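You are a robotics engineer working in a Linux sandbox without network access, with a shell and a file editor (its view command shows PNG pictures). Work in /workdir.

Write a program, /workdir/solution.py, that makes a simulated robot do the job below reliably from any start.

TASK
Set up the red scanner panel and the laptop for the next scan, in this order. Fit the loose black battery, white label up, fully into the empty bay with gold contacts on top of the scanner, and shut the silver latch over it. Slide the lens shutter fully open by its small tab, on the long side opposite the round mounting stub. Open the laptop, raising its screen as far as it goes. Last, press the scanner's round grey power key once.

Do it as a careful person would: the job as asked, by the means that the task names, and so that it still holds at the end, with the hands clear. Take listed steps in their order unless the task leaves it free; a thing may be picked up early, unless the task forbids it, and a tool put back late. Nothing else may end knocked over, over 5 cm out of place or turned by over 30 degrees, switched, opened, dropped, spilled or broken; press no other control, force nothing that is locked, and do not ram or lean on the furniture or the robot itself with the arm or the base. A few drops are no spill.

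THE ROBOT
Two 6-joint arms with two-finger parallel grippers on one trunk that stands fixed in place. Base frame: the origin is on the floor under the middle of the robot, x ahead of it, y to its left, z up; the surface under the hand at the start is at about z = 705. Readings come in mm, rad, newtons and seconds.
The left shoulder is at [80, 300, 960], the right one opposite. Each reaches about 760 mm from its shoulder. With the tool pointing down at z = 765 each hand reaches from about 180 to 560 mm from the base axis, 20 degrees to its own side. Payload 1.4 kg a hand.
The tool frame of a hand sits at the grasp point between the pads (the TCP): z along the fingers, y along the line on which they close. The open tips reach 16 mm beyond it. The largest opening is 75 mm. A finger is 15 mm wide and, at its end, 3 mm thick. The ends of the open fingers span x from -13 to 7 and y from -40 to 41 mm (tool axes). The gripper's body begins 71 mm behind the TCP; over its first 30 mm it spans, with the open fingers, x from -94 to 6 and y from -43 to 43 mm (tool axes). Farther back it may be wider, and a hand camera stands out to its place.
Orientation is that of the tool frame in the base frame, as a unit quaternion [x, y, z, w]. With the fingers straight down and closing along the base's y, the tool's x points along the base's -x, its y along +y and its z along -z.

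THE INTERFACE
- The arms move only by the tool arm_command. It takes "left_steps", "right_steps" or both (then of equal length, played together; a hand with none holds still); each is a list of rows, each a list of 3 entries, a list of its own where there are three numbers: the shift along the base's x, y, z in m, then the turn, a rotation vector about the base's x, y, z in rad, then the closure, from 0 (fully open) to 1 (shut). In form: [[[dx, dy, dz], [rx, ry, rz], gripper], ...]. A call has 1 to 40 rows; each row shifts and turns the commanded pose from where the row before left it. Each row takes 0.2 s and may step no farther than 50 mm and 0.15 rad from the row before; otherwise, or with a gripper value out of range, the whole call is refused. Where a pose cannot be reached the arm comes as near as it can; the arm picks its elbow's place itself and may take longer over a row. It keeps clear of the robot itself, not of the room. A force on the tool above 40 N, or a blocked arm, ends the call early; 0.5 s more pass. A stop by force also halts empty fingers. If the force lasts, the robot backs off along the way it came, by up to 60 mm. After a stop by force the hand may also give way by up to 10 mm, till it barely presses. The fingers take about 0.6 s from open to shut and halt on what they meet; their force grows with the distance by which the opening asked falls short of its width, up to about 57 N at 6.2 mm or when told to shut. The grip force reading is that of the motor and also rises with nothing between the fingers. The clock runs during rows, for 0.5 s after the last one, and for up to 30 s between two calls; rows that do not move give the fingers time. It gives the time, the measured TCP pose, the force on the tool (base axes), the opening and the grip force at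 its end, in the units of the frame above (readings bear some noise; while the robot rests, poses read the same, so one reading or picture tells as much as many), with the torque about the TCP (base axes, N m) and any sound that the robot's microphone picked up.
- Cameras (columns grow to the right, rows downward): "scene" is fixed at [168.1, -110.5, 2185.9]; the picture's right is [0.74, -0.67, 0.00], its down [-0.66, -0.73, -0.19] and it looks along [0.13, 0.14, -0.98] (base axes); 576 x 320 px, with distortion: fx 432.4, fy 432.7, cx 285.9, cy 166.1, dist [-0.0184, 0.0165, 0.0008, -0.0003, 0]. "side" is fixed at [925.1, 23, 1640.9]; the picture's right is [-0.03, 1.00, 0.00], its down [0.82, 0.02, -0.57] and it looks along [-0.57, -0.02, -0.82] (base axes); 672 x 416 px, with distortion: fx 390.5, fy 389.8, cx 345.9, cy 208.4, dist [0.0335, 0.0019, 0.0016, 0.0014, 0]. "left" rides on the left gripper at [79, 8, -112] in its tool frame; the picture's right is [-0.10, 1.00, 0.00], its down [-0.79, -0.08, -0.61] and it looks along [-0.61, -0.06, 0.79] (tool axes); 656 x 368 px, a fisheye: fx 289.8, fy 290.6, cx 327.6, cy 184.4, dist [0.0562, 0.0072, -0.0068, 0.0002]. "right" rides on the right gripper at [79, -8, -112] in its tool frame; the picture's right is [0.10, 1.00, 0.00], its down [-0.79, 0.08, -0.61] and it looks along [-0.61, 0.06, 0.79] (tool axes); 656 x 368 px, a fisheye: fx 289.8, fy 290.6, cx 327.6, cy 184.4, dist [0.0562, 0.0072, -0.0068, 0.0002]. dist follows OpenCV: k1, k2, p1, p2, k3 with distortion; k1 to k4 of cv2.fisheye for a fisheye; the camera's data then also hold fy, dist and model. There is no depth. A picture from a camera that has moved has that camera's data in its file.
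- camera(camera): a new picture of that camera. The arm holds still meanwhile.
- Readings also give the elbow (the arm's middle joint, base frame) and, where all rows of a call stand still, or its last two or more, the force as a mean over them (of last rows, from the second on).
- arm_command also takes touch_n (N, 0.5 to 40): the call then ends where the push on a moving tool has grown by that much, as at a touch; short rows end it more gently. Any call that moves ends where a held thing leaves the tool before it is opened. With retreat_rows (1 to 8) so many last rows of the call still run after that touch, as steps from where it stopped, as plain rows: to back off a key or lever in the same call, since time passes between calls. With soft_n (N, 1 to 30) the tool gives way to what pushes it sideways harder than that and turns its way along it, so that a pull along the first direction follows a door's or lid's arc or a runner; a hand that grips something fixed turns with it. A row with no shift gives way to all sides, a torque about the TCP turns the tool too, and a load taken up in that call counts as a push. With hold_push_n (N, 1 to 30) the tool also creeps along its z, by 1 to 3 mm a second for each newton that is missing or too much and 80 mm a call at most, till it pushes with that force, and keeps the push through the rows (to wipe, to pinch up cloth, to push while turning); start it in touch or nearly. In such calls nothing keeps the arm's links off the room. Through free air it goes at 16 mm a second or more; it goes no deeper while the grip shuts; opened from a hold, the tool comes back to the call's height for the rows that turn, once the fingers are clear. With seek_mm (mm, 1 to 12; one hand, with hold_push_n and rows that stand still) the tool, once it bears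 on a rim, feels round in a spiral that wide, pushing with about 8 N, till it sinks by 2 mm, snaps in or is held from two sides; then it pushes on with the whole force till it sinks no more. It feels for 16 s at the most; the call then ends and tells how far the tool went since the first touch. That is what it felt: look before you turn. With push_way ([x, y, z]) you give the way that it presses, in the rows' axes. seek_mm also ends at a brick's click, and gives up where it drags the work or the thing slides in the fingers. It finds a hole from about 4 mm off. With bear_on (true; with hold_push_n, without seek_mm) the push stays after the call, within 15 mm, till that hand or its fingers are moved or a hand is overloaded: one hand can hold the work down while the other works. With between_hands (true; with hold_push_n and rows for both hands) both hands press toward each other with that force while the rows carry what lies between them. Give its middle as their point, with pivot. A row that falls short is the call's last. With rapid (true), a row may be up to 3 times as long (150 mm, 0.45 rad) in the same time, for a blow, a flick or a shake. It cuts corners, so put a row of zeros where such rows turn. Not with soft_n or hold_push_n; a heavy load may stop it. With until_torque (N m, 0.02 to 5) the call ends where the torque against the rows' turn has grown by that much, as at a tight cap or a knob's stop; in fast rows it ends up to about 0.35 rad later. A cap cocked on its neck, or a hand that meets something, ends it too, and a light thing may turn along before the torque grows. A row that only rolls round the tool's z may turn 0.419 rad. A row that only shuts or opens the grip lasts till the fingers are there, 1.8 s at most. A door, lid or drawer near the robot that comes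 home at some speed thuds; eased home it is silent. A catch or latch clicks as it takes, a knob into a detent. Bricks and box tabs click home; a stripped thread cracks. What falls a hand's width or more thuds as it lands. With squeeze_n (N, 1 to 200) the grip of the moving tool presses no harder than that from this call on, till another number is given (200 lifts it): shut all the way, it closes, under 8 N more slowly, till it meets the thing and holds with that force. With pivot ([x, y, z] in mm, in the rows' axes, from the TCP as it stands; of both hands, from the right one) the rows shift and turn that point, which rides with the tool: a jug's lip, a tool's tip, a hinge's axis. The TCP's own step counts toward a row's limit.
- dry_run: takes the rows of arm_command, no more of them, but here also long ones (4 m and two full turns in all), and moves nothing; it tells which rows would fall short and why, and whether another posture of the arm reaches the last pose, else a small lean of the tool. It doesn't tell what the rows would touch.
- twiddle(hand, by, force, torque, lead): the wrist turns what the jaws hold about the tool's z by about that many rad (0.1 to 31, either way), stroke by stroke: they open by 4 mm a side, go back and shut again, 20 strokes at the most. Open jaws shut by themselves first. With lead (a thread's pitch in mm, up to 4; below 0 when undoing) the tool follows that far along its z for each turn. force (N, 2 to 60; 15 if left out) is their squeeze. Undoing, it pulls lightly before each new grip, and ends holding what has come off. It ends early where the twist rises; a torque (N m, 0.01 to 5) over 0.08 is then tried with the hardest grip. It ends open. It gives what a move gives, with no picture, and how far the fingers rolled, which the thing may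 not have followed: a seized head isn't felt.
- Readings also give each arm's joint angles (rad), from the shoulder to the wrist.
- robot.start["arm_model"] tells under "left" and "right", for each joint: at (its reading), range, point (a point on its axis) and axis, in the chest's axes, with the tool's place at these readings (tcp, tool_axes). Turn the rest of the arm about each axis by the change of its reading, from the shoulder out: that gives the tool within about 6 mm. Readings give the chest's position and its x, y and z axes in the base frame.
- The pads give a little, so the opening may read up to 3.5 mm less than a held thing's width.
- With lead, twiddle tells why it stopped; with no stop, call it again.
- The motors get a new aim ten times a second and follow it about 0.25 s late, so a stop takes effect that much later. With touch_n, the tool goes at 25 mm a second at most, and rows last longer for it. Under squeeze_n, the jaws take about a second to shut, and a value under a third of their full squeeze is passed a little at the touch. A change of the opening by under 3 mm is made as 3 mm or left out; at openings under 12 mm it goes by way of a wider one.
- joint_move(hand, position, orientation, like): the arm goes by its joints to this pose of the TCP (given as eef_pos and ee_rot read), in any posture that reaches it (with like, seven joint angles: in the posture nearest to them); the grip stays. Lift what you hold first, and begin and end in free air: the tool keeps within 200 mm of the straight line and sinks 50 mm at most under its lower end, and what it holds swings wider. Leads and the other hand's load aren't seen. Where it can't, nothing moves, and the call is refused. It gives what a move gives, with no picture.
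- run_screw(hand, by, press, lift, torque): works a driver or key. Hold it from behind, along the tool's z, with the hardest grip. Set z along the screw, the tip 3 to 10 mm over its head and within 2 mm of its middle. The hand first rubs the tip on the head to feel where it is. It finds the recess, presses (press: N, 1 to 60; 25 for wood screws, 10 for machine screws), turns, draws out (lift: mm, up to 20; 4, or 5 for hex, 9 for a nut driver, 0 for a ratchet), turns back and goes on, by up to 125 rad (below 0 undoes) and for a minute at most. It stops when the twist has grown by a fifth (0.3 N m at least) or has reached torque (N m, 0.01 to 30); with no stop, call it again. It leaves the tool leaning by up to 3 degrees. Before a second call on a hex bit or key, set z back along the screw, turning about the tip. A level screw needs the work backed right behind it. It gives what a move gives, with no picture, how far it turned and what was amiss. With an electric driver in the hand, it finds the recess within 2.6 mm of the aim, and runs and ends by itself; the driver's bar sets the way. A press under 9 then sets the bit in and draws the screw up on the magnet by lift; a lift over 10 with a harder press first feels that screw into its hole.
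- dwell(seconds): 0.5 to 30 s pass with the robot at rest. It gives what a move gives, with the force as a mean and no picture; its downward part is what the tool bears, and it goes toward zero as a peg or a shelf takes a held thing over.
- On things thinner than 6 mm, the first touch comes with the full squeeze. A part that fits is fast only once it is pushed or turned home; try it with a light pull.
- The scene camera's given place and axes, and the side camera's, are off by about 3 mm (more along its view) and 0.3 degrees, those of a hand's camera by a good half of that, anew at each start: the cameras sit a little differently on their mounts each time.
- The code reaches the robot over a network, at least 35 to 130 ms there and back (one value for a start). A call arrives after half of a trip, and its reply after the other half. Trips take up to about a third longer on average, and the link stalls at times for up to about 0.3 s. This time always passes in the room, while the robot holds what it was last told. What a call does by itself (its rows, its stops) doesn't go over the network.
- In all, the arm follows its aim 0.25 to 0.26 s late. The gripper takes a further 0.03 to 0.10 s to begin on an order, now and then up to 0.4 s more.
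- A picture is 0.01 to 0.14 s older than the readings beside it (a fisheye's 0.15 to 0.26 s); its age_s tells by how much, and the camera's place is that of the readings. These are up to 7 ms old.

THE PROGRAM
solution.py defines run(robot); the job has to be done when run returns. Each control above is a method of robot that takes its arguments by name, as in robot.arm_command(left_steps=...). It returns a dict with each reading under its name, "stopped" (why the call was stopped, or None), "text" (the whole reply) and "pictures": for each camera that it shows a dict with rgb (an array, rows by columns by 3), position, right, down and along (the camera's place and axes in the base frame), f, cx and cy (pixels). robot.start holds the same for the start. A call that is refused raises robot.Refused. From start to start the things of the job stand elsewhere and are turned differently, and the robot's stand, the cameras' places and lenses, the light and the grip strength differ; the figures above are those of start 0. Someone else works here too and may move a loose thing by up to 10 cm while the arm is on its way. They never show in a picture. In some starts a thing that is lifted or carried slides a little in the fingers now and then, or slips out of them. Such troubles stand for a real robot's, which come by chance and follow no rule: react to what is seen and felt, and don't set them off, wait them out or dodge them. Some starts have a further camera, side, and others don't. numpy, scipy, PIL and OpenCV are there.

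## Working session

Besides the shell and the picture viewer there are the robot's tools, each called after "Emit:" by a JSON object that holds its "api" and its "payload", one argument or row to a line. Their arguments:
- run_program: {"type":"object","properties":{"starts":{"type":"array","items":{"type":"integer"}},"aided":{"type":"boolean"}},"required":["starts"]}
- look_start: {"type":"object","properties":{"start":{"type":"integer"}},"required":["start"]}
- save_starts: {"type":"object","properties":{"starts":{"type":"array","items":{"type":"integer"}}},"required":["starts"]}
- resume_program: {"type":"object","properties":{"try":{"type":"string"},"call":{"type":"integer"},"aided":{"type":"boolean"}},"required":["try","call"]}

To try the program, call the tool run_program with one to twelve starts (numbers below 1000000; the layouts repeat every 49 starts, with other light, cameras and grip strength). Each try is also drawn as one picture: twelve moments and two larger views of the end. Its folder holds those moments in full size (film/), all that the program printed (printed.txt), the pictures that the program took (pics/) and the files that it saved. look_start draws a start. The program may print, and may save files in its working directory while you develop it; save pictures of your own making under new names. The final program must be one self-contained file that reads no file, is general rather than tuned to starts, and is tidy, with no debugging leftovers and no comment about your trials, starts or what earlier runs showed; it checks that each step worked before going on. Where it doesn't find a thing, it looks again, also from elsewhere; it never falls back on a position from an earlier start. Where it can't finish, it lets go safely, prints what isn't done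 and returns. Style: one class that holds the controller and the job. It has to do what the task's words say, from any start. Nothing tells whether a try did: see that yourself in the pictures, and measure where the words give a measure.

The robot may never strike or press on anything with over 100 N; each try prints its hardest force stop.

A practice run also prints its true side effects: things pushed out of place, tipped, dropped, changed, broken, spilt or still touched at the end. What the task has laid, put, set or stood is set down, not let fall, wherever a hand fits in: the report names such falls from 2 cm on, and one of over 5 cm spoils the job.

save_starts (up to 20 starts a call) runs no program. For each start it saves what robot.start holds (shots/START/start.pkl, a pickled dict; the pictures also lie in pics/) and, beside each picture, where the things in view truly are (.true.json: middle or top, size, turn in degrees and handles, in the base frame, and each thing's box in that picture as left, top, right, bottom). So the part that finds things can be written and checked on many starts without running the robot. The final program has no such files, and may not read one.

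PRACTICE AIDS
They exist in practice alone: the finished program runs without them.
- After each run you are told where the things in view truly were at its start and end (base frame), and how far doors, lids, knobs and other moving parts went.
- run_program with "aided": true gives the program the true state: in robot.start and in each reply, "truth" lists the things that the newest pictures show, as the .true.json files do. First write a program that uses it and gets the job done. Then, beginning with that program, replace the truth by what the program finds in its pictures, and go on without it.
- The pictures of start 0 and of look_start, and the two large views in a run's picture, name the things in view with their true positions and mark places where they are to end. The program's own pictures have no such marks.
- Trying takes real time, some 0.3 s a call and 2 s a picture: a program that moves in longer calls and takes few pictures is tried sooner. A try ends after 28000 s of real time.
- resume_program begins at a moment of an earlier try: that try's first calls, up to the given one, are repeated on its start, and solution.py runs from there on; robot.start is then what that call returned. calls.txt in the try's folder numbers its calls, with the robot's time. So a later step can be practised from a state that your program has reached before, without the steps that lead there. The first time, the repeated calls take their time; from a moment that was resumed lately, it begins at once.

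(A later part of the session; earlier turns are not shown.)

```bash
cd /workdir && tools/pr 056_start393 200 | tail -22; echo; tools/pr 056_start427 200 | tail -12; for r in runs/056_*; do echo $r $(grep -A3 '^key [0-9]' $r/printed.txt | grep '^key' | head -2 | cut -c1-90 | tr '\n' '|'); done
```

```text
dragged [ 5.3 40.6 -0.   0.   0.  -9. ]; from home [-8.6  1.6 -1.2  0.   0.   2.1] t426
DONE open the laptop t426
  see 65 right ('scanner',) 0.94 64 True
  see 66 right ('scanner',) 0.89 58 True
  HEARD 441.8 click
key 0 r t442 err [-0.1 -0.3  8.6] [ 0.1 -0.2  0. ] F [3.8, 3.0, -0.6] w 0.0 39.9
key r t445 err [-0.1  0.   4.3] [-0.2  0.   0.1] F [2.7, 0.9, 14.8] w 0.0 40.4
key r t446 err [-26.1 -18.3  79.8] [-2.8  3.1 -0. ] F [1.4, 1.1, -0.7] w 0.0 40.0
  see 67 right ('scanner',) 1.00 60 True
display 72 [-0. -0.  0.] t448
  see 68 right ('scanner',) 0.99 80 True
display 71 [-0. -0. -0.] t450
  see 69 right ('scanner',) 0.93 63 True
  see 70 right ('scanner',) 0.95 62 True
key 0 r t455 err [-0.2 -0.3 11.6] [-0.   0.2  0.1] F [-0.9, -0.7, 1.5] w 0.0 39.8
  HEARD 456.8 click
key r t457 err [0.1 0.1 6.2] [-0.2 -0.1  0.1] F [-0.5, -0.6, 12.4] w 0.0 40.0
key r t458 err [-26.5 -15.2  92.1] [-1.6  1.9  0.1] F [-1.6, -0.7, -1.5] w 0.0 39.8
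  see 71 right ('scanner',) 1.00 55 True
display 69 [0.1  0.11 0.23] t460
DONE press the power key t460
All is done.

DONE open the laptop t347
  see 47 left ('scanner',) 0.99 74 True
  see 48 left ('scanner',) 0.99 70 True
key 0 l t358 err [ 0.1 -0.4 15.5] [-0.4 -0.2  0.1] F [1.7, -3.0, -1.3] w 0.0 0.1
  HEARD 359.3 click
  !! left 359.3 stopped in row 5 (left hand): the force on the tool passed its limit at 40 N (the readings are from after the stop); the commanded pose is now the measured one 
key l t359 err [ 0.6 -1.7  2.6] [-0.2 -0.2 -0.2] F [-0.1, 0.7, 0.6] w 0.0 0.0
key l t361 err [ -4.7  13.  117.9] [-1.  -0.6 -0.3] F [-0.3, 1.9, -0.3] w 0.0 0.0
  see 49 left ('scanner',) 0.99 102 True
display 72 [0.11 0.12 0.25] t362
DONE press the power key t362
All is done.
runs/056_start393 key 0 r t442 err [-0.1 -0.3 8.6] [ 0.1 -0.2 0. ] F [3.8, 3.0, -0.6] w 0.0 39.9|key r t445 err [-0.1 0. 4.3] [-0.2 0. 0.1] F [2.7, 0.9, 14.8] w 0.0 40.4|
runs/056_start399 key 0 r t277 err [ 0.1 0.7 11. ] [-0. 0.2 -0.2] F [-2.0, -1.7, 0.1] w 0.0 40.0|key r t279 err [ 2.3 -0.5 1.1] [-0. -0.3 0.1] F [1.5, 0.8, 9.0] w 0.0 40.2|
runs/056_start407 key 0 l t414 err [-1.2 -1. 11.1] [-0.1 0.2 -0.1] F [0.5, -0.3, -0.6] w 0.0 0.0|key l t416 err [ 0.7 2. -2.1] [0.8 0.1 0.3] F [0.2, -1.8, 8.8] w 0.0 0.1|
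runs/056_start408 key 8 l t313 err [-0.7 -0.2 11.2] [ 0.4 -0. -0.2] F [1.3, 0.5, 2.8] w 0.0 0.1|key l t314 err [-1.1 2.5 -1.2] [0.6 1. 0.4] F [-2.5, 0.1, 11.4] w 0.0 0.0|
runs/056_start415 key 0 r t342 err [-0.6 0.3 11.9] [-0.2 0.1 0.2] F [-2.1, -1.2, 0.5] w 0.0 44.8|key r t344 err [ 2.8 1.4 -0.3] [ 0.1 -0.2 -0.1] F [1.5, 2.4, 9.2] w 0.0 44.1|
runs/056_start420 key 0 r t330 err [-0.3 0.1 11.8] [0.1 0.1 0.1] F [0.2, 1.2, 1.7] w 0.0 0.1|key r t331 err [0.5 0.4 0.5] [-0. 0.1 0.2] F [-2.4, 0.0, 10.0] w 0.0 0.0|
runs/056_start427 key 0 l t358 err [ 0.1 -0.4 15.5] [-0.4 -0.2 0.1] F [1.7, -3.0, -1.3] w 0.0 0.1|key l t359 err [ 0.6 -1.7 2.6] [-0.2 -0.2 -0.2] F [-0.1, 0.7, 0.6] w 0.0 0.0|
runs/056_start433 key 0 r t280 err [-0.7 0.4 10.9] [-0. -0. -0.1] F [0.9, -0.7, 0.8] w 0.0 42.9|key r t281 err [ 0.7 -1.4 0.8] [-0.2 0.3 0.2] F [0.0, 1.5, 9.3] w 0.0 43.1|
runs/056_start434 key 0 r t312 err [ 0.1 -0.3 11.7] [-0.2 0.1 0.1] F [-0.4, -0.6, -1.6] w 0.0 32.4|key r t314 err [-0.1 -0.1 0.8] [-0.1 0.2 -0.2] F [-0.5, 0.6, 12.2] w 0.0 32.2|
runs/056_start435 key 0 r t268 err [-0.6 -0.3 11.2] [-0. 0.1 0.1] F [-0.5, -1.6, 1.1] w 0.0 38.5|key r t270 err [ 0.9 0.7 -0.1] [-0.1 -0.4 -0.2] F [0.7, 0.5, 10.0] w 0.0 38.3|
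runs/056_start436 key 0 r t348 err [ 0.1 -0.5 11.7] [-0.3 0.2 0.1] F [-0.4, -0.7, 1.4] w 0.0 36.8|key r t349 err [ 1.5 -0.1 -2.5] [-0.2 -0.2 -0.1] F [0.6, -0.4, 8.1] w 0.0 37.1|
runs/056_start437 key 0 l t341 err [-0. 0.9 11.7] [ 0. 0.1 -0.2] F [-0.4, -0.5, 3.3] w 0.0 0.1|key l t343 err [ 0.5 -0.3 -1.9] [ 0.1 -0.3 0.1] F [0.4, -1.6, 9.4] w 0.0 0.1|
```

```bash
cd /workdir && cat src/60_battery.py
```

```text
    # ------------------------------------------------------------------------ battery

    def faces(self):
        """Which face of the battery may be up: once it has been moved, it may be tipped."""
        return ['label'] if self.taken_from is None else ['label', *ROLLS]

    def see_battery(self, view, near, radius=140):
        """Finds the battery near a point; a sure match of any face goes before a doubtful one."""
        floors = (TABLE + RED_TOP, TABLE) if near[2] > TABLE + 55 else (TABLE, TABLE + RED_TOP)
        self.face = next((face for strict in (0.25, 0) for face in self.faces() for floor in floors
                          if self.detect(view, face, near[:2], radius, floor, strict=strict)), None)
        if self.face == 'label':
            self.read_label(view)
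        return self.face

    def read_label(self, view):
        """Tells which way round the battery lies by its label, whose upper line holds most of the ink."""
        pixels = project(view, carry(inverse(self.camera_frame(view)) @ self.frame('battery'), LABEL)).reshape(24, -1, 2)
        light, shown = sample(view['planes'][LIGHT], pixels), (sample(view['free'], pixels) > 0.9).all(0)
        ink = (1 - light / (cv2.morphologyEx(light, cv2.MORPH_CLOSE, np.ones((9, 9))) + 1e-3)) * shown
        if ink[13:22, 4:-4].mean() > ink[2:11, 4:-4].mean() + 0.005:
            self.anchor['battery'] = self.anchor['battery'] @ turn('z', np.pi)
            signs = np.ones(len(self.state))
            signs[SLOT['battery']] = -1, -1, 1, -1, -1, 1
            self.state, self.spread = self.state * signs, self.spread * np.outer(signs, signs)

    def battery_places(self):
        """Where to look for the battery: where it was, where a fixed camera shows its like, and then all over."""
        if 'battery' in self.anchor:
            yield carry(self.frame('battery'), [0, 0, 32])
        for hand in SIDE:
            self.park(hand)
        for view in [self.look(camera) for camera in self.fixed_cameras]:
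            for face in self.faces():
                if self.detect(view, face, (400, 50), 420):
                    yield carry(self.frame('battery'), [0, 0, 32])
        yield carry(self.frame('scanner'), [20, 0, 100])
        yield from LOOKOUTS

    def find_battery(self):
        eye = None
        for point in self.battery_places():
            view = self.inspect(point, distances=(215, 255) if eye is None else (255, 320), shun=eye)
            self.correct(view, 'scanner')
            if self.see_battery(view, point, 140 if eye is None else 200):
                return
            eye = self.camera_frame(view)[:3, 3]
        raise RuntimeError('the battery is not to be seen')

    def stops(self, spot, shares=(0,)):
        """Free places for the battery on top of the scanner, and on the table by shares of the way to the laptop."""
        x, y, yaw = grid((25, 45, 70), (-100, -30, 105), np.arange(0, 360, 45) * DEG)
        yaws = heading(spot) + np.arange(0, 360, 45 if len(shares) < 2 else 20) * DEG
        way = (self.frame('laptop') @ MIDDLE['laptop'] - spot)[:2, 3]
        stops = [self.frame('scanner') @ shift(x, y, RED_TOP) @ turn('z', yaw)]
        stops += [shift(*spot[:2, 3] + share * way, TABLE) @ turn('z', yaws) for share in shares]
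        stops = np.concatenate(stops)
        return stops[self.room_around('battery', stops) > 10]

    def plan_chain(self, goals, scores, final):
        """The hand, the grasp and the goal of the first carry of the best chain that ends where final is finite.

        The scores are those of the grasps at the battery's place and then at each of the goals.
        """
        ease = np.array([(np.minimum(row, scores[1:]) - self.grasp_cost).max((1, 2)) for row in scores])
        choices = direct = np.minimum(ease, final)
        for _ in range(3):
            choices = np.maximum(direct, np.minimum(ease + 8, choices[1:].max(1)) - 7)
        goal = choices[0].argmax()
        carries = np.minimum(scores[0], scores[1 + goal]) - self.grasp_cost
        hand, grasp = np.unravel_index(carries.argmax(), carries.shape)
        return (list(SIDE)[hand], grasp, goals[goal]) if np.isfinite(choices[0, goal]) else None

    def plan_carry(self):
        """The next carry on the way to the bay: to the bay itself (None), or to a stop for a better grasp."""
        battery, scanner, stops = self.frame('battery'), self.frame('scanner'), []
        scores = self.grasp_scores([battery, scanner @ BAY])
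        dips = scanner @ np.array([[dipped(side, 0, 5, 1)] for side in (1, -1)]) @ GRASPS
        scores[1][np.array([self.joint_room(hand, backward(hand, dips)).max(0) < 0.04 for hand in SIDE])] = -np.inf
        if not np.isfinite(scores.max((1, 2))).all():
            return None
        if (scores.min(0) - self.grasp_cost).max() < 6:
            stops = self.stops(battery)
            scores = np.concatenate([scores, self.grasp_scores(stops)])
        return self.plan_chain([None, *stops], scores, [np.inf] + [-np.inf] * len(stops))

    def plan_stow(self, shares=()):
        """A carry that lays the battery down at any of its stops."""
        stops = self.stops(self.frame('battery'), shares)
        return self.plan_chain(stops, self.grasp_scores([self.frame('battery'), *stops]), np.inf)

    def plan_righting(self):
        """A carry toward standing a tipped battery on its end, such that it can then be taken from another side."""
        stops = self.stops(self.frame('battery'), TABLE_STOPS)
        scores = self.grasp_scores([self.frame('battery'), *stops])
        ends = np.concatenate([stops @ shift(z=42) @ turn('x', side * np.pi / 2) @ shift(z=-15) for side in (1, -1)])
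        onward = np.max([self.grasp_scores(rolled(ends, angle)) for angle in ROLLS[self.face]], 0)
        worth = np.minimum(onward, scores.max(0)).max((1, 2)) - 3 * is_up(ends)
        ends, worth = ends[worth > -np.inf], worth[worth > -np.inf]
        return self.plan_chain([*stops, *ends], np.array([*scores, *self.grasp_scores(ends)]),
                               [-np.inf] * len(stops) + list(worth))

    def grasp_scores(self, places):
        """The scores of all grasps of the battery, by place, hand and grasp."""
        scores = []
        for pose in places:
            paths = shift(z=np.linspace(0, hover_height(pose), 3)) @ (pose @ GRASPS)[:, None]
            touch = ('battery', 'rim', 'strip', 'scanner') if is_up(pose) else ('battery',)
            scores.append([self.rate(hand, paths, GAPE, touch, {'battery': pose}, 1.0) for hand in SIDE])
        return np.array(scores)

    def follow_battery(self, view):
        """Corrects the battery's place by a hand that hovers over it; searches for it if it is not there."""
        self.correct(view, 'scanner')
        self.doubt('battery', [2, 2, 0, 0, 0, 0.03] if self.face != 'end' else [1, 0, 1, 0, 0.02, 0])
        if self.face == 'end':
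            self.correct(view, 'back')
        elif not self.correct(view, self.face, share=0.85 if self.face == 'label' else 0.6, least=20):
            self.see_battery(view, self.frame('battery')[:3, 3])
        elif self.face == 'label':
            self.read_label(view)

    def pick(self, hand, index):
        """Takes the battery with one of the grasps; False if it is not seen where the plan took it to be."""
        self.calibrate(hand)
        planned, face, grasp = self.frame('battery'), self.face, GRASPS[index]
        heights = (hover_height(planned), 24, 0) if face == 'label' else (hover_height(planned), 0)
        self.travel(hand, shift(z=heights[0]) @ planned @ grasp, GAPE)
        for above, below in zip(heights, heights[1:]):
            self.follow_battery(self.look(hand))
            change = inverse(planned) @ self.frame('battery')
            if self.face != face or norm(change[:2, 3]) > 15 or abs(heading(change)) > 10 * DEG:
                self.grasp_cost[norm(GRASPS[:, :3, 2] - grasp[:3, 2]) < 0.01] += 3 * (not self.face)
                self.move(hand, shift(z=heights[0] - above + 10) @ self.tool(hand))
                return False
            pose = self.frame('battery') @ grasp
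            self.settle(hand, shift(z=above) @ pose, 2.5, 2)
            self.settle(hand, shift(z=below) @ pose, 1.5, 3)
        self.grip(hand, 0)
        if not (33 if face == 'label' else 24) < self.width(hand) < 42:
            raise RuntimeError('the fingers missed the battery')
        self.taken_from = self.frame('battery')
        held = inverse(self.tool(hand) @ inverse(grasp)) @ self.taken_from
        self.place('battery', self.tool(hand) @ inverse(grasp) @ shift(0, *held[1:3, 3]), [1, 2, 2, 0.03, 0.01, 0.01], hand)
        self.move(hand, shift(z=35) @ pose)
        self.see_held(hand)
        return True

    def see_held(self, hand):
        """Measures how the battery sits in the fingers, where it may have slid, and where the scanner is."""
        view = self.look(hand)
        self.doubt('battery', [0.1, 0.4, 0.4, 0.008, 0.002, 0.002])
        if self.face == 'label' and not self.correct(view, 'label', share=0.8):
            self.doubt('battery', [0.3, 5, 5, 0.15, 0.01, 0.01])
            self.correct(view, 'label', share=0.7)
        self.correct(view, 'scanner')

    def held(self):
        """The battery's pose in the tool that holds it."""
        return inverse(self.tool(self.holder)) @ self.frame('battery')

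    def holding_at(self, pose):
        """The tool pose that puts the held battery at the pose."""
        return pose @ inverse(self.held())

    def let_go(self, hand):
        """Opens the fingers round the battery, which stands on something, and draws them out."""
        self.holder, pose = 'room', self.frame('battery')
        self.place('battery', pose, [2, 2, 2, 0.04, 0.04, 0.04])
        self.relax(hand)
        self.grip(hand, GAPE)
        self.move(hand, shift(z=45) @ self.tool(hand))

    def set_down(self, hand, pose):
        """Sets the held battery down at the pose."""
        offset = inverse(self.frame('scanner')) @ pose
        self.travel(hand, self.holding_at(shift(z=35) @ pose))
        self.see_held(hand)
        pose = self.frame('scanner') @ offset if is_up(pose) else pose
        self.settle(hand, self.holding_at(shift(z=35) @ pose), 2, 1)
        self.move(hand, self.holding_at(shift(z=-12) @ pose), pace=8)
        self.let_go(hand)

    def put_aside(self, hand):
        """Sets the held battery down on the scanner or where it was taken from, whichever is handier."""
        spots = self.stops(self.taken_from)
        paths = shift(z=np.array([35, 0])) @ self.holding_at(spots)[:, None]
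        way = norm((spots - self.frame('battery'))[:, :3, 3])
        index = self.best_path(paths, way / 30, GAPE, [hand], touch=('scanner', 'table'))[1]
        if index is None:
            raise RuntimeError('there is no place to set the battery down')
        self.set_down(hand, spots[index])

    def in_bay(self):
        """How far the battery is from its seat: sideways, upward and by its tilt."""
        seat = inverse(self.frame('scanner') @ BAY) @ self.frame('battery')
        return norm(seat[:2, 3]), seat[2, 3], angle_between(seat[:3, 2], UP)

    def is_seated(self):
        """Whether the battery is seen in its seat, or near it after it was heard to snap in."""
        snapped = 'snap' in self.heard and 'pop' not in self.heard
        return np.less(self.in_bay(), np.multiply((3, 2.5, 3 * DEG), 2 if snapped else 1)).all()

    def insert(self, hand):
        """Dips a corner of the held battery into the bay, slides it to the walls, levels it and presses it home."""
        def tool(*dip):
            return self.holding_at(self.frame('scanner') @ dipped(*dip))

        self.travel(hand, shift(z=45) @ tool(1, 5, 0, 0))
        self.see_held(hand)
        paths = np.array([[tool(side, 4, 12, 1), tool(side, 0, 5, 1)] for side in (1, -1)])
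        scores = np.maximum(self.rate(hand, paths, self.width(hand), ('rim', 'strip', 'post', 'bar')),
                            self.joint_room(hand, backward(hand, paths)).min(1) - 9)
        side = (1, -1)[scores.argmax()]
        for _ in range(4):
            self.settle(hand, tool(side, 4, 15, 1), 2, 2)
            self.see_held(hand)
            self.settle(hand, tool(side, 4, 11, 1), 1.5, 3)
            self.note('hover', False)
            self.heard, sag = '', self.aim[hand] - self.read_joints(hand)
            self.move(hand, tool(side, 4, 3, 1), pace=6)
            self.note('down', False)
            self.move(hand, tool(side, -8, 2, 1), tool(side, -6, -2, 0), tool(side, 0, -8, 0), pace=6)
            self.note('in', False)
            for force in (8, 8):
                if 'snap' not in self.heard and self.in_bay()[1] < 5:
                    self.play(hand, [self.aim[hand] + self.give(hand, -force * UP)], 8)
            self.relax(hand)
            self.doubt('scanner', NUDGED)
            self.see_held(hand)
            self.note('end', False)
            if 'snap' in self.heard or self.is_seated():
                self.let_go(hand)
                return
            self.play(hand, [self.read_joints(hand) + sag], 10, still=0)
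            self.move(hand, shift(z=12) @ self.tool(hand), pace=8)
        raise RuntimeError('the battery does not go into the bay')

    def next_carry(self):
        """Plans a carry. A scanner that lies too far off is slid nearer first, with the battery on top of it."""
        if self.face != 'label':
            return self.plan_righting() if self.face in ROLLS else self.plan_stow(TABLE_STOPS)
        if not self.plan_carry():
            if is_up(self.frame('battery')):
                self.place('battery', self.frame('battery'), [2, 2, 1, 0.01, 0.01, 0.04], 'scanner')
            elif self.plan_stow():
                return self.plan_stow()
            self.bring_within_reach('scanner', self.plan_key, self.plan_shutter, self.plan_carry)
        return self.plan_carry()

    def shift_battery(self, hand, goal):
        """Sets the held battery down on its way; if it then stands on its end, chooses the side to take it from."""
        self.set_down(hand, goal)
        if self.face == 'end':
            self.face = None
        elif goal[2, 2] < 0.5:
            poses = rolled(self.frame('battery') @ shift(z=4 * (self.face == 'flank')), ROLLS[self.face])
            self.face = 'end'
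            for pose in poses:
                self.place('battery', pose, [2, 1, 2, 0.01, 0.04, 0.01])
                if self.next_carry():
                    break

    def fit_battery(self):
        if self.holder in SIDE:
            self.put_aside(self.holder)
        self.face = None
        for _ in range(14):
            if not self.face:
                self.find_battery()
            plan = self.next_carry()
            if not plan:
                raise RuntimeError('the battery is out of reach')
            hand, grasp, goal = plan
            if not self.pick(hand, grasp):
                continue
            if goal is not None:
                self.shift_battery(hand, goal)
                continue
            self.insert(hand)
            self.correct(self.look(hand), 'scanner', 'label')
            self.note('left', False)
            if self.is_seated():
                self.place('battery', self.frame('scanner') @ BAY, [0.5] * 3 + [0.005] * 3, 'scanner')
                return True
        return False
```

```bash
cd /workdir && tools/pr 056_start393 170 | sed -n '1,/DONE fit/p' | grep -v "see .*True$"; echo; tools/pr 056_start407 170 | sed -n '1,/DONE fit/p' | grep -v "see .*True$"
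```

```text
/workdir/runs/056_start393
DONE find the scanner and the laptop t8
  see 6 left ('scanner',) 0.00 0 False
pick label left pitch -10 [ 0.  0. 29.] battery at [307.1 197.2 705.    0.    0.  -89.5]
set down at [  17.7 -106.    71.2   -0.    -0.    -0.2]
pick label right pitch 0 [ 0.  0. 28.] battery at [405.5 -48.5 776.2  -0.2  -0.2 108.6]
hover in bay [ 3.8  3.3 16.5  3.9 -7.  -0.1]
down in bay [ 3.9  3.9  6.7  4.1 -6.8 -0.5]
in in bay [ 0.2 -3.9  0.2 -0.2 -0.2 -0.1]
end in bay [-1.5 -4.3  0.9 -0.2 -0.7 -0.1]
hover in bay [ 3.9  2.7 14.7  3.7 -7.  -0.3]
down in bay [ 4.5  4.4  8.4  4.4 -7.1 -0.3]
in in bay [-0.4 -4.3  0.2 -0.2 -0.5  0. ]
end in bay [-1.6 -4.4  1.  -0.1 -0.6 -0.1]
hover in bay [ 3.8  4.4 15.1  4.2 -6.9 -0.3]
down in bay [ 3.5  3.6  7.6  4.1 -7.1 -0.1]
in in bay [ 1.2 -7.   0.8 -1.1 -0.2  0. ]
end in bay [-1.6 -6.7  1.4 -1.3  0.2 -0.1]
hover in bay [ 4.9  3.8 15.3  3.9 -7.4 -0. ]
down in bay [ 3.5  1.7  7.7  3.7 -6.8 -0.3]
in in bay [ 0.8 -6.3  0.3 -0.8 -0.4  0.1]
end in bay [-1.6 -6.6  1.2 -1.  -0.1 -0.2]
Mishap: the battery does not go into the bay
set down at [ 25. -30.  71.  -0.   0.  -0.]
  see 29 side ('laptop',) 0.76 13 False
pick label right pitch 0 [ 0.  0. 28.] battery at [322.2 -65.3 775.9  -0.   -0.  108.2]
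hover in bay [-3.2  0.7 16.   3.8  7.   0.3]
down in bay [-4.5  4.3  7.3  4.1  6.9  0.1]
in in bay [ 0.4 -3.3  1.3 -0.3  0.3  0.1]
  HEARD 179.3 snap
end in bay [-0.3 -2.4 -0.2 -1.  -0.4  0.1]
left in bay [-0.5 -3.6 -0.5 -1.2 -0.2  0.1]
DONE fit the battery t184

/workdir/runs/056_start407
DONE find the scanner and the laptop t8
  see 6 left ('scanner',) 0.00 0 False
pick label left pitch -30 [ 0.  0. 28.] battery at [299.5 204.3 705.   -0.    0.  -88.6]
hover in bay [ 2.7  4.3 15.   4.  -6.8 -0.3]
down in bay [ 3.9  1.9  9.3  3.6 -6.9 -0.2]
in in bay [ 3.1 -6.1  8.7 -3.4 -0.3 -0.1]
end in bay [ 5.8 -5.3 11.  -3.5 -0.5 -0. ]
hover in bay [ 5.   3.9 15.4  4.  -7.2 -0.2]
down in bay [ 4.1  2.8  9.1  3.6 -7.1 -0.3]
in in bay [ 2.8 -5.   8.4 -2.8 -0.4 -0.3]
end in bay [ 5.5 -4.  10.6 -2.8 -1.  -0.4]
hover in bay [ 4.7  4.2 15.1  4.  -7.4 -0.1]
down in bay [ 3.4  3.   8.5  3.6 -7.  -0.3]
in in bay [ 3.1 -4.6  8.  -2.8 -0.5 -0. ]
end in bay [ 5.2 -3.9 10.3 -2.9 -1.1 -0. ]
hover in bay [ 3.3  4.3 14.5  4.3 -7.  -0.5]
down in bay [ 5.2  4.4  8.9  4.  -7.1 -0. ]
in in bay [ 4.3 -4.4  8.1 -2.9 -1.  -0.1]
end in bay [ 6.2 -3.8 10.4 -3.1 -1.5 -0.1]
Mishap: the battery does not go into the bay
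set down at [ 45. 105.  71.  -0.  -0.   0.]
  see 24 side ('laptop',) 0.00 0 False
pick label right pitch 0 [ 0.  0. 28.] battery at [351.5   8.7 775.9  -0.    0.  -20.5]
Mishap: the battery slipped out of the fingers
  see 32 side ('laptop',) 0.00 0 False
pick label right pitch 0 [ 0.  0. 28.] battery at [350.3  16.1 775.9  -0.    0.  -21.5]
hover in bay [ 4.4  4.8 15.9  4.3 -7.1 -0.3]
down in bay [ 3.5  2.2  6.4  3.4 -7.  -0.2]
  HEARD 163.6 snap
in in bay [-0.2  0.6 -0.9  0.4 -0.2 -0.2]
end in bay [-0.3  2.8  0.1  0.6 -0.1 -0.1]
left in bay [-0.5  2.5  0.6  1.1 -0.1 -0.1]
DONE fit the battery t168
```

```bash
cd /workdir && cat src/10_geometry.py
```

```text
"""Sets up the scanner panel and the laptop: battery, latch, shutter, lid, power key.

Lengths are in mm, angles in rad, poses are 4 x 4 frames in the robot's base frame. One
Kalman filter holds the places of the things and the errors of the arms and cameras; each
picture corrects it by a fit of the things' edges. Moves are chosen from many candidates
by reach and clearance, and each step is checked in a picture before the next begins.
"""
import re
from contextlib import contextmanager

import cv2
import numpy as np
from scipy.interpolate import interp1d
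from scipy.sparse.csgraph import dijkstra
from scipy.spatial.transform import Rotation

DEG = np.pi / 180
TABLE = 705.0
SIDE = {'left': 1, 'right': -1}
OTHER = {'left': 'right', 'right': 'left'}


# ------------------------------------------------------------------------------ frames

def shift(x=0.0, y=0.0, z=0.0):
    """Frames moved by x, y and z, which may be arrays."""
    frames = np.zeros(np.broadcast(x, y, z).shape + (4, 4)) + np.eye(4)
    frames[..., 0, 3], frames[..., 1, 3], frames[..., 2, 3] = x, y, z
    return frames


def at(points):
    """Frames moved to the points."""
    return shift(*np.moveaxis(np.asarray(points, float), -1, 0))


def turn(axis, angle):
    """Frames turned about the axis 'x', 'y' or 'z'."""
    a, b = {'x': (1, 2), 'y': (2, 0), 'z': (0, 1)}[axis]
    frames = np.zeros(np.shape(angle) + (4, 4)) + np.eye(4)
    frames[..., a, a] = frames[..., b, b] = np.cos(angle)
    frames[..., b, a] = np.sin(angle)
    frames[..., a, b] = -np.sin(angle)
    return frames


def twist(six):
    """Frames from a shift and three angles."""
    six = np.asarray(six, float)
    return at(six[..., :3]) @ turn('z', six[..., 5]) @ turn('y', six[..., 4]) @ turn('x', six[..., 3])


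def inverse(frames):
    return np.linalg.inv(frames)


def carry(frames, points):
    """Points of a frame, seen from outside it."""
    points = np.asarray(points, float)
    if points.ndim == 1:
        return frames[..., :3, :3] @ points + frames[..., :3, 3]
    return points @ np.swapaxes(frames[..., :3, :3], -1, -2) + frames[..., None, :3, 3]


def rotation_between(start, end):
    """The rotation vector, in base axes, that turns one frame into another."""
    return Rotation.from_matrix(end[:3, :3] @ start[:3, :3].T).as_rotvec()


def heading(frame):
    return np.arctan2(frame[..., 1, 0], frame[..., 0, 0])


def wrap(angle):
    return (angle + np.pi) % (2 * np.pi) - np.pi


def norm(vectors):
    return np.linalg.norm(vectors, axis=-1)


def unit(vectors):
    return vectors / (norm(vectors)[..., None] + 1e-12)


def box_distance(points, low, high):
    beyond = np.maximum(np.maximum(low - points, points - high), 0)
    return np.sqrt(np.einsum('...i,...i', beyond, beyond))


def box_rim(low, high):
    """Points round the upper rim of a box."""
    share = np.linspace(0, 1, int(max(np.subtract(high, low)) / 25) + 3)
    x, y = np.concatenate([grid(share, (0, 1)), grid((0, 1), share)], 1)
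    return low + np.column_stack([x, y, np.full(len(x), 0.95)]) * np.subtract(high, low)


def grid(*axes):
    """All combinations of the axes' values, one flat array for each axis."""
    return [a.ravel() for a in np.meshgrid(*axes, indexing='ij')]


# --------------------------------------------------------------------------------- arm

LOWER = np.array([-2.583, -1.536, 0.035, -1.536, 0.035, -2.059])
UPPER = np.array([3.019, 2.059, 3.054, 1.536, 3.107, 2.059])
UPPER_ARM, FOREARM, WRIST, ELBOW_BEND = 264.0, 252.2, 73.8, 0.2403
PARK = np.array([-0.75, -0.55, 2.0, 0.92, np.pi / 2, 0.0])
SLACK = np.array([0.2, 0.7, 0.28, 0.3, 0.3, 0.27]) * DEG    # how far friction holds a joint behind its aim
STIFFNESS = np.array([80, 80, 80, 10, 10, 10]) * 1000.0       # N mm per rad
MOST_GIVE = 110.0    # how far the aim may run ahead of a tool that pushes
JOINT_LEVER = np.array([450, 450, 350, 200, 200, 100])
TOOL = shift(44.0, 0.0, 166.3)
DOWN = turn('y', np.pi)
TIP = shift(0.0, 0.0, 16.0)
OPEN = 75.0
CAMERA = shift(79, 0, -112) @ turn('y', -0.657) @ turn('z', np.pi / 2)
# A finger's outline: height along the tool, its back edge and its thickness.
FINGER = np.array([[16, -5, 3], [6, -13, 3.5], [-12, -28, 6.5], [-31, -47, 13.5],
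                   [-46, -67, 21], [-55, -93, 23], [-72, -93, 24]])


def arm_frames(hand, q):
    """The frames of shoulder, elbow, wrist, hand and tool at the joint angles q."""
    s, q = SIDE[hand], np.moveaxis(np.asarray(q, float), -1, 0)
    shoulder = shift(60, 300 * s, 960) @ turn('z', -s * q[0]) @ shift(20) @ turn('y', q[1])
    elbow = shoulder @ shift(z=UPPER_ARM) @ turn('y', q[2] - ELBOW_BEND)
    wrist = elbow @ shift(z=FOREARM) @ turn('y', q[3] + ELBOW_BEND)
    palm = wrist @ shift(z=WRIST) @ turn('x', -s * (q[4] - np.pi / 2)) @ turn('z', -s * q[5])
    return shoulder, elbow, wrist, palm, palm @ TOOL


def forward(hand, q):
    return arm_frames(hand, q)[-1]


def backward(hand, poses):
    """The joint angles for tool poses; NaN where the arm is too short."""
    s = SIDE[hand]
    palm = shift(-60, -300 * s, -960) @ poses @ inverse(TOOL)
    swing = np.arctan2(palm[..., 1, 3], palm[..., 0, 3])
    palm = turn('z', -swing) @ palm
    pitch = np.arctan2(palm[..., 0, 2], palm[..., 2, 2]) % (2 * np.pi)
    yaw = np.arcsin(np.clip(-palm[..., 1, 2], -1, 1))
    rest = turn('x', -yaw) @ turn('y', -pitch) @ palm
    roll = np.arctan2(rest[..., 1, 0], rest[..., 0, 0])
    out = palm[..., 0, 3] - 20 - WRIST * np.sin(pitch)
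    up = palm[..., 2, 3] - WRIST * np.cos(pitch)
    cosine = (out ** 2 + up ** 2 - UPPER_ARM ** 2 - FOREARM ** 2) / (2 * UPPER_ARM * FOREARM)
    bend = np.arccos(np.where(np.abs(cosine) < 1.05, np.clip(cosine, -1, 1), np.nan))
    lift = np.arctan2(out, up) - np.arctan2(FOREARM * np.sin(bend), UPPER_ARM + FOREARM * np.cos(bend))
    return np.stack([-s * swing, lift, bend + ELBOW_BEND, pitch - lift - bend - ELBOW_BEND,
                     np.pi / 2 - s * yaw, -s * roll], -1)


def tip_slopes(hand, q):
    """How far the fingertips move for each joint's turn, in mm per rad."""
    tips = carry(forward(hand, q[..., None, :] + 1e-4 * np.eye(7, 6)), TIP[:3, 3])
    return (tips[..., :6, :] - tips[..., 6:, :]) / 1e-4


def softness(hand, q, ways):
    """How far the fingertips give under a force in the ways, in mm per N."""
    return (tip_slopes(hand, q) @ ways[..., None])[..., 0] ** 2 @ (1 / STIFFNESS)


def spaced(hand, corners, pace):
    """Joint angles along the corners, so far apart that the tool steps by pace mm at most."""
    corners = np.vstack([corners[0], np.clip(corners[1:], LOWER + 0.01, UPPER - 0.01)])
    corners[:, 2] = np.maximum(corners[:, 2], ELBOW_BEND + 0.06)
    fine = np.vstack([np.linspace(a, b, 12, endpoint=False) for a, b in zip(corners, corners[1:])] + [corners[-1]])
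    poses = forward(hand, fine)
    angles = Rotation.from_matrix(poses[1:, :3, :3] @ poses[:-1, :3, :3].transpose(0, 2, 1)).magnitude()
    effort = np.maximum(norm(np.diff(poses[:, :3, 3], axis=0)) / pace, angles / min(0.12, pace / 150))
    effort = np.concatenate([[0], np.cumsum(effort + 1e-9)])
    return interp1d(effort, fine, axis=0)(np.linspace(0, effort[-1], int(np.ceil(effort[-1])) + 1))


def finger_balls(width):
    """Balls (x, y, z, radius) in the tool frame that fill both fingers, those of the tips first."""
    balls = []
    for z in (14.5, 9, 2, -6, -14, -24, -36, -50, -62):
        back, thick = (np.interp(-z, -FINGER[:, 0], FINGER[:, k]) for k in (1, 2))
        r = thick / 2
        for x in np.linspace(6.5 - r, back + r, 3 if z > 0 else 5):
            balls += [[x, side * (width / 2 + r), z, r] for side in (1, -1)]
    return np.array(balls)


TIP_BALLS = finger_balls(0)[:18]
# The gripper's body, its motor and, last, the camera on its stalk.
HAND_BALLS = np.array([[x, y, -86, 15] for x in (-79, -56, -32, -9) for y in (-28, 0, 28)]
                      + [[-44, 0, -122, 36], [-44, 0, -166, 38], [20, 0, -132, 12], [50, 0, -128, 12],
                         [86, 0, -120, 22]], float)


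# Balls (x, y, z, radius) in the upper arm, the cranked forearm and the wrist, whose motor stands out.
LINK_BALLS = [np.array(balls, float) for balls in (
    [[0, 0, 90, 38], [0, 0, 150, 38], [0, 0, 210, 42], [0, 0, 264, 50]],
    [[-60, 0, 20, 38], [-44, 0, 80, 36], [-30, 0, 135, 36], [-15, 0, 195, 36], [0, 0, 252, 40]],
    [[0, 0, 37, 34], [-52, 0, 68, 37], [-78, 0, 68, 38]])]
LINK_RADII = np.vstack(LINK_BALLS)[:, 3]


def link_centres(frames):
    return np.concatenate([carry(frame, balls[:, :3]) for frame, balls in zip(frames, LINK_BALLS)], -2)


def leaning(leans, spin_step=15):
    """Tool orientations that lean from straight down by the given degrees."""
    rows = [(lean, way, spin) for lean in leans for way in range(0, 360, 20 if lean else 360)
            for spin in range(0, 360, spin_step)]
    lean, way, spin = np.array(rows).T * DEG
    return turn('z', way) @ turn('y', -lean) @ turn('z', spin) @ DOWN


def angle_between(a, b):
    return np.arccos(np.clip((unit(a) * unit(b)).sum(-1), -1, 1))


def tip_lead(turns, ways):
    """How far the shut fingers reach beyond the middle of their tips, by orientation and way."""
    return (carry(turns, TIP_BALLS[:, :3] - TIP[:3, 3]) @ np.transpose(ways) + TIP_BALLS[:, 3:]).max(-2)


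def touching(points, ways, turns):
    """Poses of the shut hand, by orientation and point, whose tips bear on each point in its way."""
    return at(points - tip_lead(turns, ways)[..., None] * ways) @ turns[:, None] @ inverse(TIP)


def pinching(frame, pitches, depth):
    """Tool poses that close along the frame's y from above, with the tips depth below its origin."""
    flip, pitch = grid((0, np.pi), np.array(pitches) * DEG)
    height = 16 * np.cos(pitch) + np.where(pitch > 0, 6.5, -5) * np.sin(pitch) - depth
    return frame @ shift(z=height) @ turn('z', flip) @ turn('y', -pitch) @ DOWN


# ------------------------------------------------------------------------------ things

# Each part is a box (part, frame that it rides on, low corner, high corner).
PARTS = [
    ('table', 'room', (-2000, -2000, 0), (2000, 2000, TABLE)),
    ('trunk', 'room', (-78, -430, 800), (163, 430, 862)),
    ('trunk', 'room', (-70, -30, 862), (-10, 30, 1400)),
    ('trunk', 'room', (20, 260, 862), (110, 340, 990)),
    ('trunk', 'room', (20, -340, 862), (110, -260, 990)),
    ('scanner', 'scanner', (-22, -160, 0), (123, 160, 71)),
    ('strip', 'scanner', (-68, -157, 0), (-22, 157, 69)),
    ('rim', 'scanner', (-68, 58, 60), (-22, 150, 75.5)),
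    ('stub', 'scanner', (-121, -28, 7), (-68, 28, 63)),
    ('rail', 'scanner', (123, -155, 54), (126.5, 155, 60)),
    ('post', 'scanner', (-49, 48, 69), (-40, 57, 106)),
    ('bar', 'latch', (-6, -5.5, 99.5), (54, 5.5, 103.5)),
    ('fin', 'latch', (24, -3, 103), (54, 3, 117)),
    ('tab', 'shutter', (123, 7, 22), (140, 15, 52)),
    ('battery', 'battery', (-19, -42, 0), (19, 42, 30)),
    ('base', 'laptop', (-204, -284, 0), (204, 6, 35)),
    ('plug', 'laptop', (-275, -220, 0), (-204, -185, 35)),
    ('lid', 'lid', (-204, -270, -3.5), (204, -7, 8.5)),
]
BAY = shift(-44.6, 104.3, 69.0)
LATCH_PIVOT = shift(-44.6, 52.6)
POWER_KEY = np.array([-39.6, -122.0, 71.0])
DISPLAY = np.column_stack(grid(np.linspace(-54, -32, 6), np.linspace(-42, 32, 12), [71]))
LABEL = np.column_stack(grid(np.linspace(-11.5, 11.5, 24), np.linspace(-32, 32, 65), [30]))
FEET = np.column_stack(grid((-45, 100), (-140, 140), [0]))
LATCH_SHUT = 90 * DEG
SHUTTER_TRAVEL = 34.0
HINGE = shift(z=40.0)
RED_TOP = 71.0
LID_STOP = 130 * DEG
LOOKOUTS = np.array([[x, y, TABLE + 30] for x in (300, 540) for y in (0, 280, -280)])
RIDERS = {'scanner': ('scanner', 'latch', 'shutter'), 'laptop': ('laptop', 'lid'), 'battery': ('battery',)}
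MIDDLE = {'scanner': shift(0, 0), 'laptop': shift(-30, -138)}
# The middle of a thing's friction on the table, how widely that friction is spread, and its force.
FOOTING = {'scanner': (shift(25, 0), 122, 15), 'laptop': (shift(0, -130), 180, 21)}


def battery_grasps():
    """Tool poses in the battery's frame, with the fingertips clear of the bay's rim, and how awkward each is."""
    poses = np.concatenate([pinching(shift(0, along, 30) @ turn('z', np.pi / 2), range(-30, 41, 10), 18)
                            for along in (-20, -10, 0, 10, 20)])
    pitch = np.arcsin(-poses[:, 2, 0])
    return poses, 8 * np.abs(pitch + 10 * DEG) + 25 * np.maximum(pitch - 25 * DEG, 0) + 0.25 * np.abs(poses[:, 1, 3])


GRASPS, GRASP_COST = battery_grasps()
ROLLS = {'back': [np.pi], 'flank': [np.pi / 2, -np.pi / 2]}    # what brings the label up, by the face that is up
TABLE_STOPS = (0, 0.15, 0.3, 0.45)    # shares of the way to the laptop at which a tipped battery may be set down
GAPE = 52.0    # the opening round the battery


def is_up(battery):
    """Whether a pose of the battery is on top of the scanner rather than on the table."""
    return battery[..., 2, 3] > TABLE + 55


def hover_height(battery):
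    """How far above its grasp the fingers are clear of the battery and of a scanner beside it."""
    return 50 if is_up(battery) else 75


def rolled(places, angle):
    """The battery's poses after a turn about its long axis."""
    return places @ shift(z=15) @ turn('y', angle) @ shift(z=-15)


def dipped(side, inward, height, tilted):
    """The battery's pose over the bay, by the lower corner on one side that goes in first."""
    corner = np.array([19 * side, -31, 0])
    tilt = turn('x', 4 * DEG * tilted) @ turn('y', 7 * DEG * side * tilted)
    return BAY @ at(corner + [-side * inward, inward, height]) @ tilt @ at(-corner)


def lid_moment(angle):
    """What it takes to raise the lid against its friction and its weight, in N mm."""
    return np.maximum(1400 + 1250 * np.cos(angle), 900)


def lid_ways(angles):
    """The ways to push the lid: square to it, but flatter while it is low, as the arms are soft upward."""
    return turn('x', -np.maximum(angles, 0.7 * angles + 27 * DEG))[:, :3, 2]


def slid(name, point, direction, steps):
    """A thing's poses, seen from the first, as the point is slid 10 mm at a time, and the force that this takes."""
    centre, radius, friction = FOOTING[name]
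    way = turn('z', direction)[:3, 0]
    lever = np.cross(point - centre[:3, 3], way)[2] / radius
    advance = 10 / (1 + lever ** 2)
    half = turn('z', advance * lever / radius / 2)
    step = centre @ half @ at(advance * way) @ half @ inverse(centre)
    return np.array([np.linalg.matrix_power(step, k) for k in range(steps + 1)]), friction / np.hypot(1, lever)


def overhang(start, ends):
    """How much farther out to the side, where the table may end, the scanner's two outer feet come.

    It stands on three feet, so the outermost one counts less.
    """
    first, last = (np.sort(np.abs(carry(frames, FEET)[..., 1]), -1)[..., 2:] for frames in (start, ends))
    return np.maximum(last - np.maximum(first, first[1] - 45), 0) @ [1, 0.5]


def displacement(name, start, ends):
    """How far a thing is out of place, as a share of 50 mm or of 30 degrees."""
    change = inverse(start @ MIDDLE[name]) @ ends @ MIDDLE[name]
    return ((norm(change[..., :2, 3]) / 50) ** 4 + (heading(change) / (30 * DEG)) ** 4) ** 0.25
```

```bash
cd /workdir && cat src/20_vision.py
```

```text
# ------------------------------------------------------------------------ how they look

RED, GREEN, LIGHT, DARK, GOLD, PALE, GREY = range(7)
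UP, EAST, NORTH = np.eye(3)[[2, 0, 1]]
EDGE = np.dtype([('point', float, 3), ('along', float, 3), ('out', float, 3), ('face', float, 3),
                 ('colour', int), ('from', int), ('frame', 'U8')])


def line(frame, start, end, out, colour, count, face=UP, seen_from=0):
    """Points on an edge of a coloured face; seen_from limits them to a view from outside (1) or inside (-1)."""
    start, end = np.array(start, float), np.array(end, float)
    return [(start + (k + 0.5) / count * (end - start), unit(end - start), out, face, colour, seen_from, frame)
            for k in range(count)]


def ring(frame, centre, radius, colour, count):
    """Points on the rim of a coloured disc."""
    outs = turn('z', np.arange(count) * 2 * np.pi / count)[:, :3, 0]
    return [(centre + radius * out, np.cross(UP, out), out, UP, colour, 0, frame) for out in outs]


def patch(frame, xs, ys, z, colour, counts, face=UP):
    """Points on the rim of a coloured rectangle."""
    points = []
    for k, sign in enumerate((-1, 1)):
        inset = 0.06 * (xs[1] - xs[0]), 0.06 * (ys[1] - ys[0])
        points += line(frame, (xs[0] + inset[0], ys[k], z), (xs[1] - inset[0], ys[k], z),
                       sign * NORTH, colour, counts[0], face)
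        points += line(frame, (xs[k], ys[0] + inset[1], z), (xs[k], ys[1] - inset[1], z),
                       sign * EAST, colour, counts[1], face)
    return points


def outline(frame, low, high, colour, spacing):
    """Points on all edges of a box, each to be seen only where it bounds the box's silhouette."""
    points, corners, axes = [], np.array([low, high], float), np.eye(3)
    for face, out, a, b in zip(*grid(range(3), range(3), (0, 1), (0, 1))):
        if face != out:
            along = 3 - face - out
            ends = corners.copy()
            ends[:, face], ends[:, out] = corners[a, face], corners[b, out]
            ends[:, along] += 0.05 * (high[along] - low[along]) * np.array([1, -1])
            points += line(frame, *ends, (2 * b - 1) * axes[out], colour,
                           int((high[along] - low[along]) / spacing), (2 * a - 1) * axes[face], -1)
    return points


def scanner_edges():
    points = line('scanner', (-22.1, -150, 69.8), (-22.1, 45, 69.8), -EAST, RED, 20)
    points += line('scanner', (-21.8, 66, 75.8), (-21.8, 147, 75.8), -EAST, RED, 12, seen_from=1)
    points += line('scanner', (-21.8, 66, 70.0), (-21.8, 147, 70.0), -EAST, RED, 12, seen_from=-1)
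    points += line('scanner', (117.5, -150, 71.2), (117.5, 150, 71.2), EAST, RED, 28, seen_from=-1)
    points += line('scanner', (-68, -150, 69), (-68, -35, 69), -EAST, DARK, 8, seen_from=-1)
    points += line('scanner', (-68, 66, 75.5), (-68, 147, 75.5), -EAST, DARK, 8, seen_from=-1)
    for side in (-1, 1):
        points += line('scanner', (-12, 160 * side, 71.2), (110, 160 * side, 71.2), side * NORTH, RED, 14,
                       seen_from=-1)
        for x in (-11.4, 108.5):
            points += ring('scanner', np.array([x, 147.7 * side, 71.5]), 2.3, PALE, 4)
    points += ring('scanner', POWER_KEY, 8.9, LIGHT, 10) + ring('scanner', POWER_KEY + 40 * NORTH, 8.9, GREEN, 10)
    for k in range(-2, 3):
        x = -45.6 + 5.2 * k
        for side in (-1, 1):
            y = 137.5 + 5.2 * side
            points += line('scanner', (x - 1, y, 70.3), (x + 1, y, 70.3), side * NORTH, GOLD, 1)
    for side in (-1, 1):
        x = -45.6 + 11.8 * side
        points += line('scanner', (x, 133, 70.3), (x, 142, 70.3), side * EAST, GOLD, 3)
    return points


EDGES = {name: np.array(points, EDGE) for name, points in {
    'scanner': scanner_edges(),
    'label': patch('battery', (-12.3, 12.3), (-33, 33), 30, LIGHT, (6, 12)),
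    'back': outline('battery', (-18.5, -41, 2), (18.5, 41, 29.5), GREY, 6),
    'flank': outline('battery', (-14.5, -41, 2), (14.5, 41, 37.5), GREY, 6),
    'laptop': [edge for edge in outline('laptop', (-204, -284, 2), (204, 6, 34), DARK, 14) if edge[0][1] < -30],
    'screen': patch('lid', (-192, 192), (-250, -33), -3.5, LIGHT, (20, 12), -UP),
    'latch': patch('latch', (-6, 54), (-5.5, 5.5), 103, LIGHT, (24, 0)),
    'shutter': patch('shutter', (124, 140), (7.5, 14.5), 52, LIGHT, (10, 0)),
}.items()}


def spots(xs, ys, z, value, frame=np.eye(4)):
    """Marks (x, y, z, value) that tell where a thing has much (1) or little (0) of a colour."""
    points = carry(frame, np.column_stack(grid(xs, ys, [z])))
    return np.column_stack([points, np.full(len(points), value)])


def laptop_marks(angle):
    lid, across = HINGE @ turn('x', -angle * (angle < 60 * DEG)), np.linspace(-188, 188, 8)
    marks = np.vstack([spots(across, np.linspace(-255, -20, 6), 8, 0, lid), spots(across, [-268], 35, 0),
                       spots([-226, 226], np.linspace(-255, -20, 6), 8, 1, lid),
                       spots(across, [28], 35, 1), spots(across, [-318, -345], 20, 1),
                       spots([-226, 226], [-275, -300], 35, 1)])
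    marks[:, 2] = np.round(marks[:, 2] / 25) * 25
    return {LIGHT: marks}


SCANNER_MARKS = {
    RED: np.vstack([spots([-12, 28, 68, 107], np.linspace(-150, 150, 8), 70, 1),
                    spots([-34, 132], np.linspace(-150, 150, 8), 70, 0),
                    spots([-12, 28, 68, 107], [-178, 178], 70, 0)]),
    LIGHT: np.vstack([spots([-32, -58], [-145, -105, -65, 75, 95, 115], 70, 0),
                      spots([-100, 160], [-145, -105, -65, 75, 110, 145], 70, 1)])}
LABEL_MARKS = {
    LIGHT: np.vstack([spots([-8, 0, 8], np.linspace(-28, 28, 7), 30, 1),
                      spots([-16.5, 16.5], np.linspace(-30, 30, 7), 30, 0),
                      spots([-14, -7, 0, 7, 14], [-38.5, 38.5], 30, 0)])}


def block_marks(half_width, height):
    """Marks of a tipped battery; they spare the middle of its ends, where the contacts may shine."""
    along = np.linspace(-36, 36, 7)
    return {GREY: np.vstack([spots(np.array([-0.8, 0.8]) * half_width, along, height, 1),
                             spots([-5, 5], along[2:-2], height, 1),
                             spots([-half_width - 12, half_width + 12], along, height / 2, 0),
                             spots([-12, -4, 4, 12], [-52, 52], height / 2, 0)])}


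def project(view, points):
    """The pixels of points given in the camera's frame."""
    x, y, z = np.moveaxis(points, -1, 0)
    k = view['dist']
    if view['model'] == 'fisheye':
        radius = np.hypot(x, y) + 1e-9
        angle = np.arctan2(radius, z)
        square = np.minimum(angle ** 2, 2.5)
        scale = angle * (1 + square * (k[0] + square * (k[1] + square * (k[2] + square * k[3])))) / radius
        u, v = x * scale, y * scale
    else:
        a, b = x / np.maximum(z, 1), y / np.maximum(z, 1)
        square = np.minimum(a * a + b * b, 2)
        scale = 1 + square * (k[0] + square * (k[1] + square * k[4]))
        u = a * scale + 2 * k[2] * a * b + k[3] * (square + 2 * a * a)
        v = b * scale + k[2] * (square + 2 * b * b) + 2 * k[3] * a * b
    return np.stack([view['f'] * u + view['cx'], view['fy'] * v + view['cy']], -1)


def sample(image, pixels):
    """An image's values at the pixels, 0 outside it."""
    flat = np.clip(pixels.reshape(-1, 2), -1e4, 1e4).astype(np.float32)
    padded = np.vstack([flat, np.zeros((1024 - len(flat) % 1024, 2), np.float32)]).reshape(-1, 1024, 2)
    return cv2.remap(image, padded, None, cv2.INTER_LINEAR).ravel()[:len(flat)].reshape(pixels.shape[:-1])


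def colour_planes(rgb):
    """The planes RED to GREY of a picture, freed of its exposure and colour cast."""
    image = cv2.GaussianBlur(rgb.astype(np.float32), (0, 0), 0.7)
    light = image.mean(2)
    bright = image[light >= np.percentile(light, 60)]
    cast = np.median(bright / bright.mean(1, keepdims=True), 0)
    red, green, blue = np.moveaxis(image / np.clip(cast, 0.8, 1.2) / np.percentile(light, 90), -1, 0)
    light = (red + green + blue) / 3
    return np.float32([red - green, green - red, light, -light, red - blue, green - red, 1.5 * green - 2 * red])


def find_edges(view, colours, pixels, normals, reach):
    """How far along its normal the best fall of each colour lies, and its contrast (0 if there is none)."""
    steps = np.arange(-np.ceil(reach.max()) - 1.5, np.ceil(reach.max()) + 1.6, 0.5)
    middle = pixels[:, None] + normals[:, None] * steps[:, None]
    lanes = middle[:, :, None] + (normals[:, ::-1] * [1, -1])[:, None, None] * np.array([-1, 0, 1])[:, None]
    profile = np.zeros(middle.shape[:2], np.float32)
    for colour in set(colours):
        profile[colours == colour] = sample(view['planes'][colour], lanes[colours == colour]).mean(2)
    light, free = sample(view['planes'][LIGHT], middle), sample(view['free'], middle) > 0.5
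    fall, steps = profile[:, :-4] - profile[:, 4:], steps[2:-2]
    contrast = fall / (light[:, :-4] + light[:, 4:] + 0.2)
    peak = (fall[:, 1:-1] >= fall[:, :-2]) & (fall[:, 1:-1] > fall[:, 2:]) & free[:, 3:-3]
    nearness = 1 - 0.6 * (steps[1:-1] / reach[:, None]) ** 2
    worth = peak * np.sqrt(np.maximum(fall * contrast, 0))[:, 1:-1] * (fall[:, 1:-1] > 0) * nearness * (nearness > 0.39)
    rows, best = np.arange(len(pixels)), worth.argmax(1) + 1
    before, top, after = (fall[rows, best + k] for k in (-1, 0, 1))
    offset = steps[best] + 0.25 * (before - after) / np.minimum(before - 2 * top + after, -1e-6)
    found = worth.max(1) > 0
    return offset * found, contrast[rows, best] * found


def box_crossed(origin, points, low, high):
    """Whether the straight way from origin to each point goes right through the box."""
    way = points - origin
    way = np.where(np.abs(way) < 1e-9, 1e-9, way)
    a, b = (np.add(low, 1.5) - origin) / way, (np.subtract(high, 1.5) - origin) / way
    enter, leave = np.minimum(a, b).max(-1), np.maximum(a, b).min(-1)
    return (enter < leave) & (enter > 0) & (leave < 1)


# What the filter holds, and how uncertain each value is at first.
UNKNOWNS = {'scanner': [0] * 6, 'laptop': [0] * 6, 'battery': [0] * 6, 'latch': [0], 'shutter': [0], 'lid': [0],
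            'scene mount': [3, 3, 5] + [0.005] * 3, 'side mount': [3, 3, 5] + [0.005] * 3}
NUDGED = [1.5, 1.5, 1, 0.012, 0.012, 0.01]    # how far a push may have shifted or tipped the scanner
PLAY = np.array([0.003, 0.003, 0.004, 0.008, 0.008, 0.008])
for _hand in SIDE:
    UNKNOWNS.update({_hand: [0.035] * 6, _hand + ' play': list(PLAY), _hand + ' mount': [1.5] * 3 + [0.003] * 3})
_ENDS = np.cumsum([len(spread) for spread in UNKNOWNS.values()])
SLOT = {name: slice(end - len(UNKNOWNS[name]), end) for name, end in zip(UNKNOWNS, _ENDS)}
```

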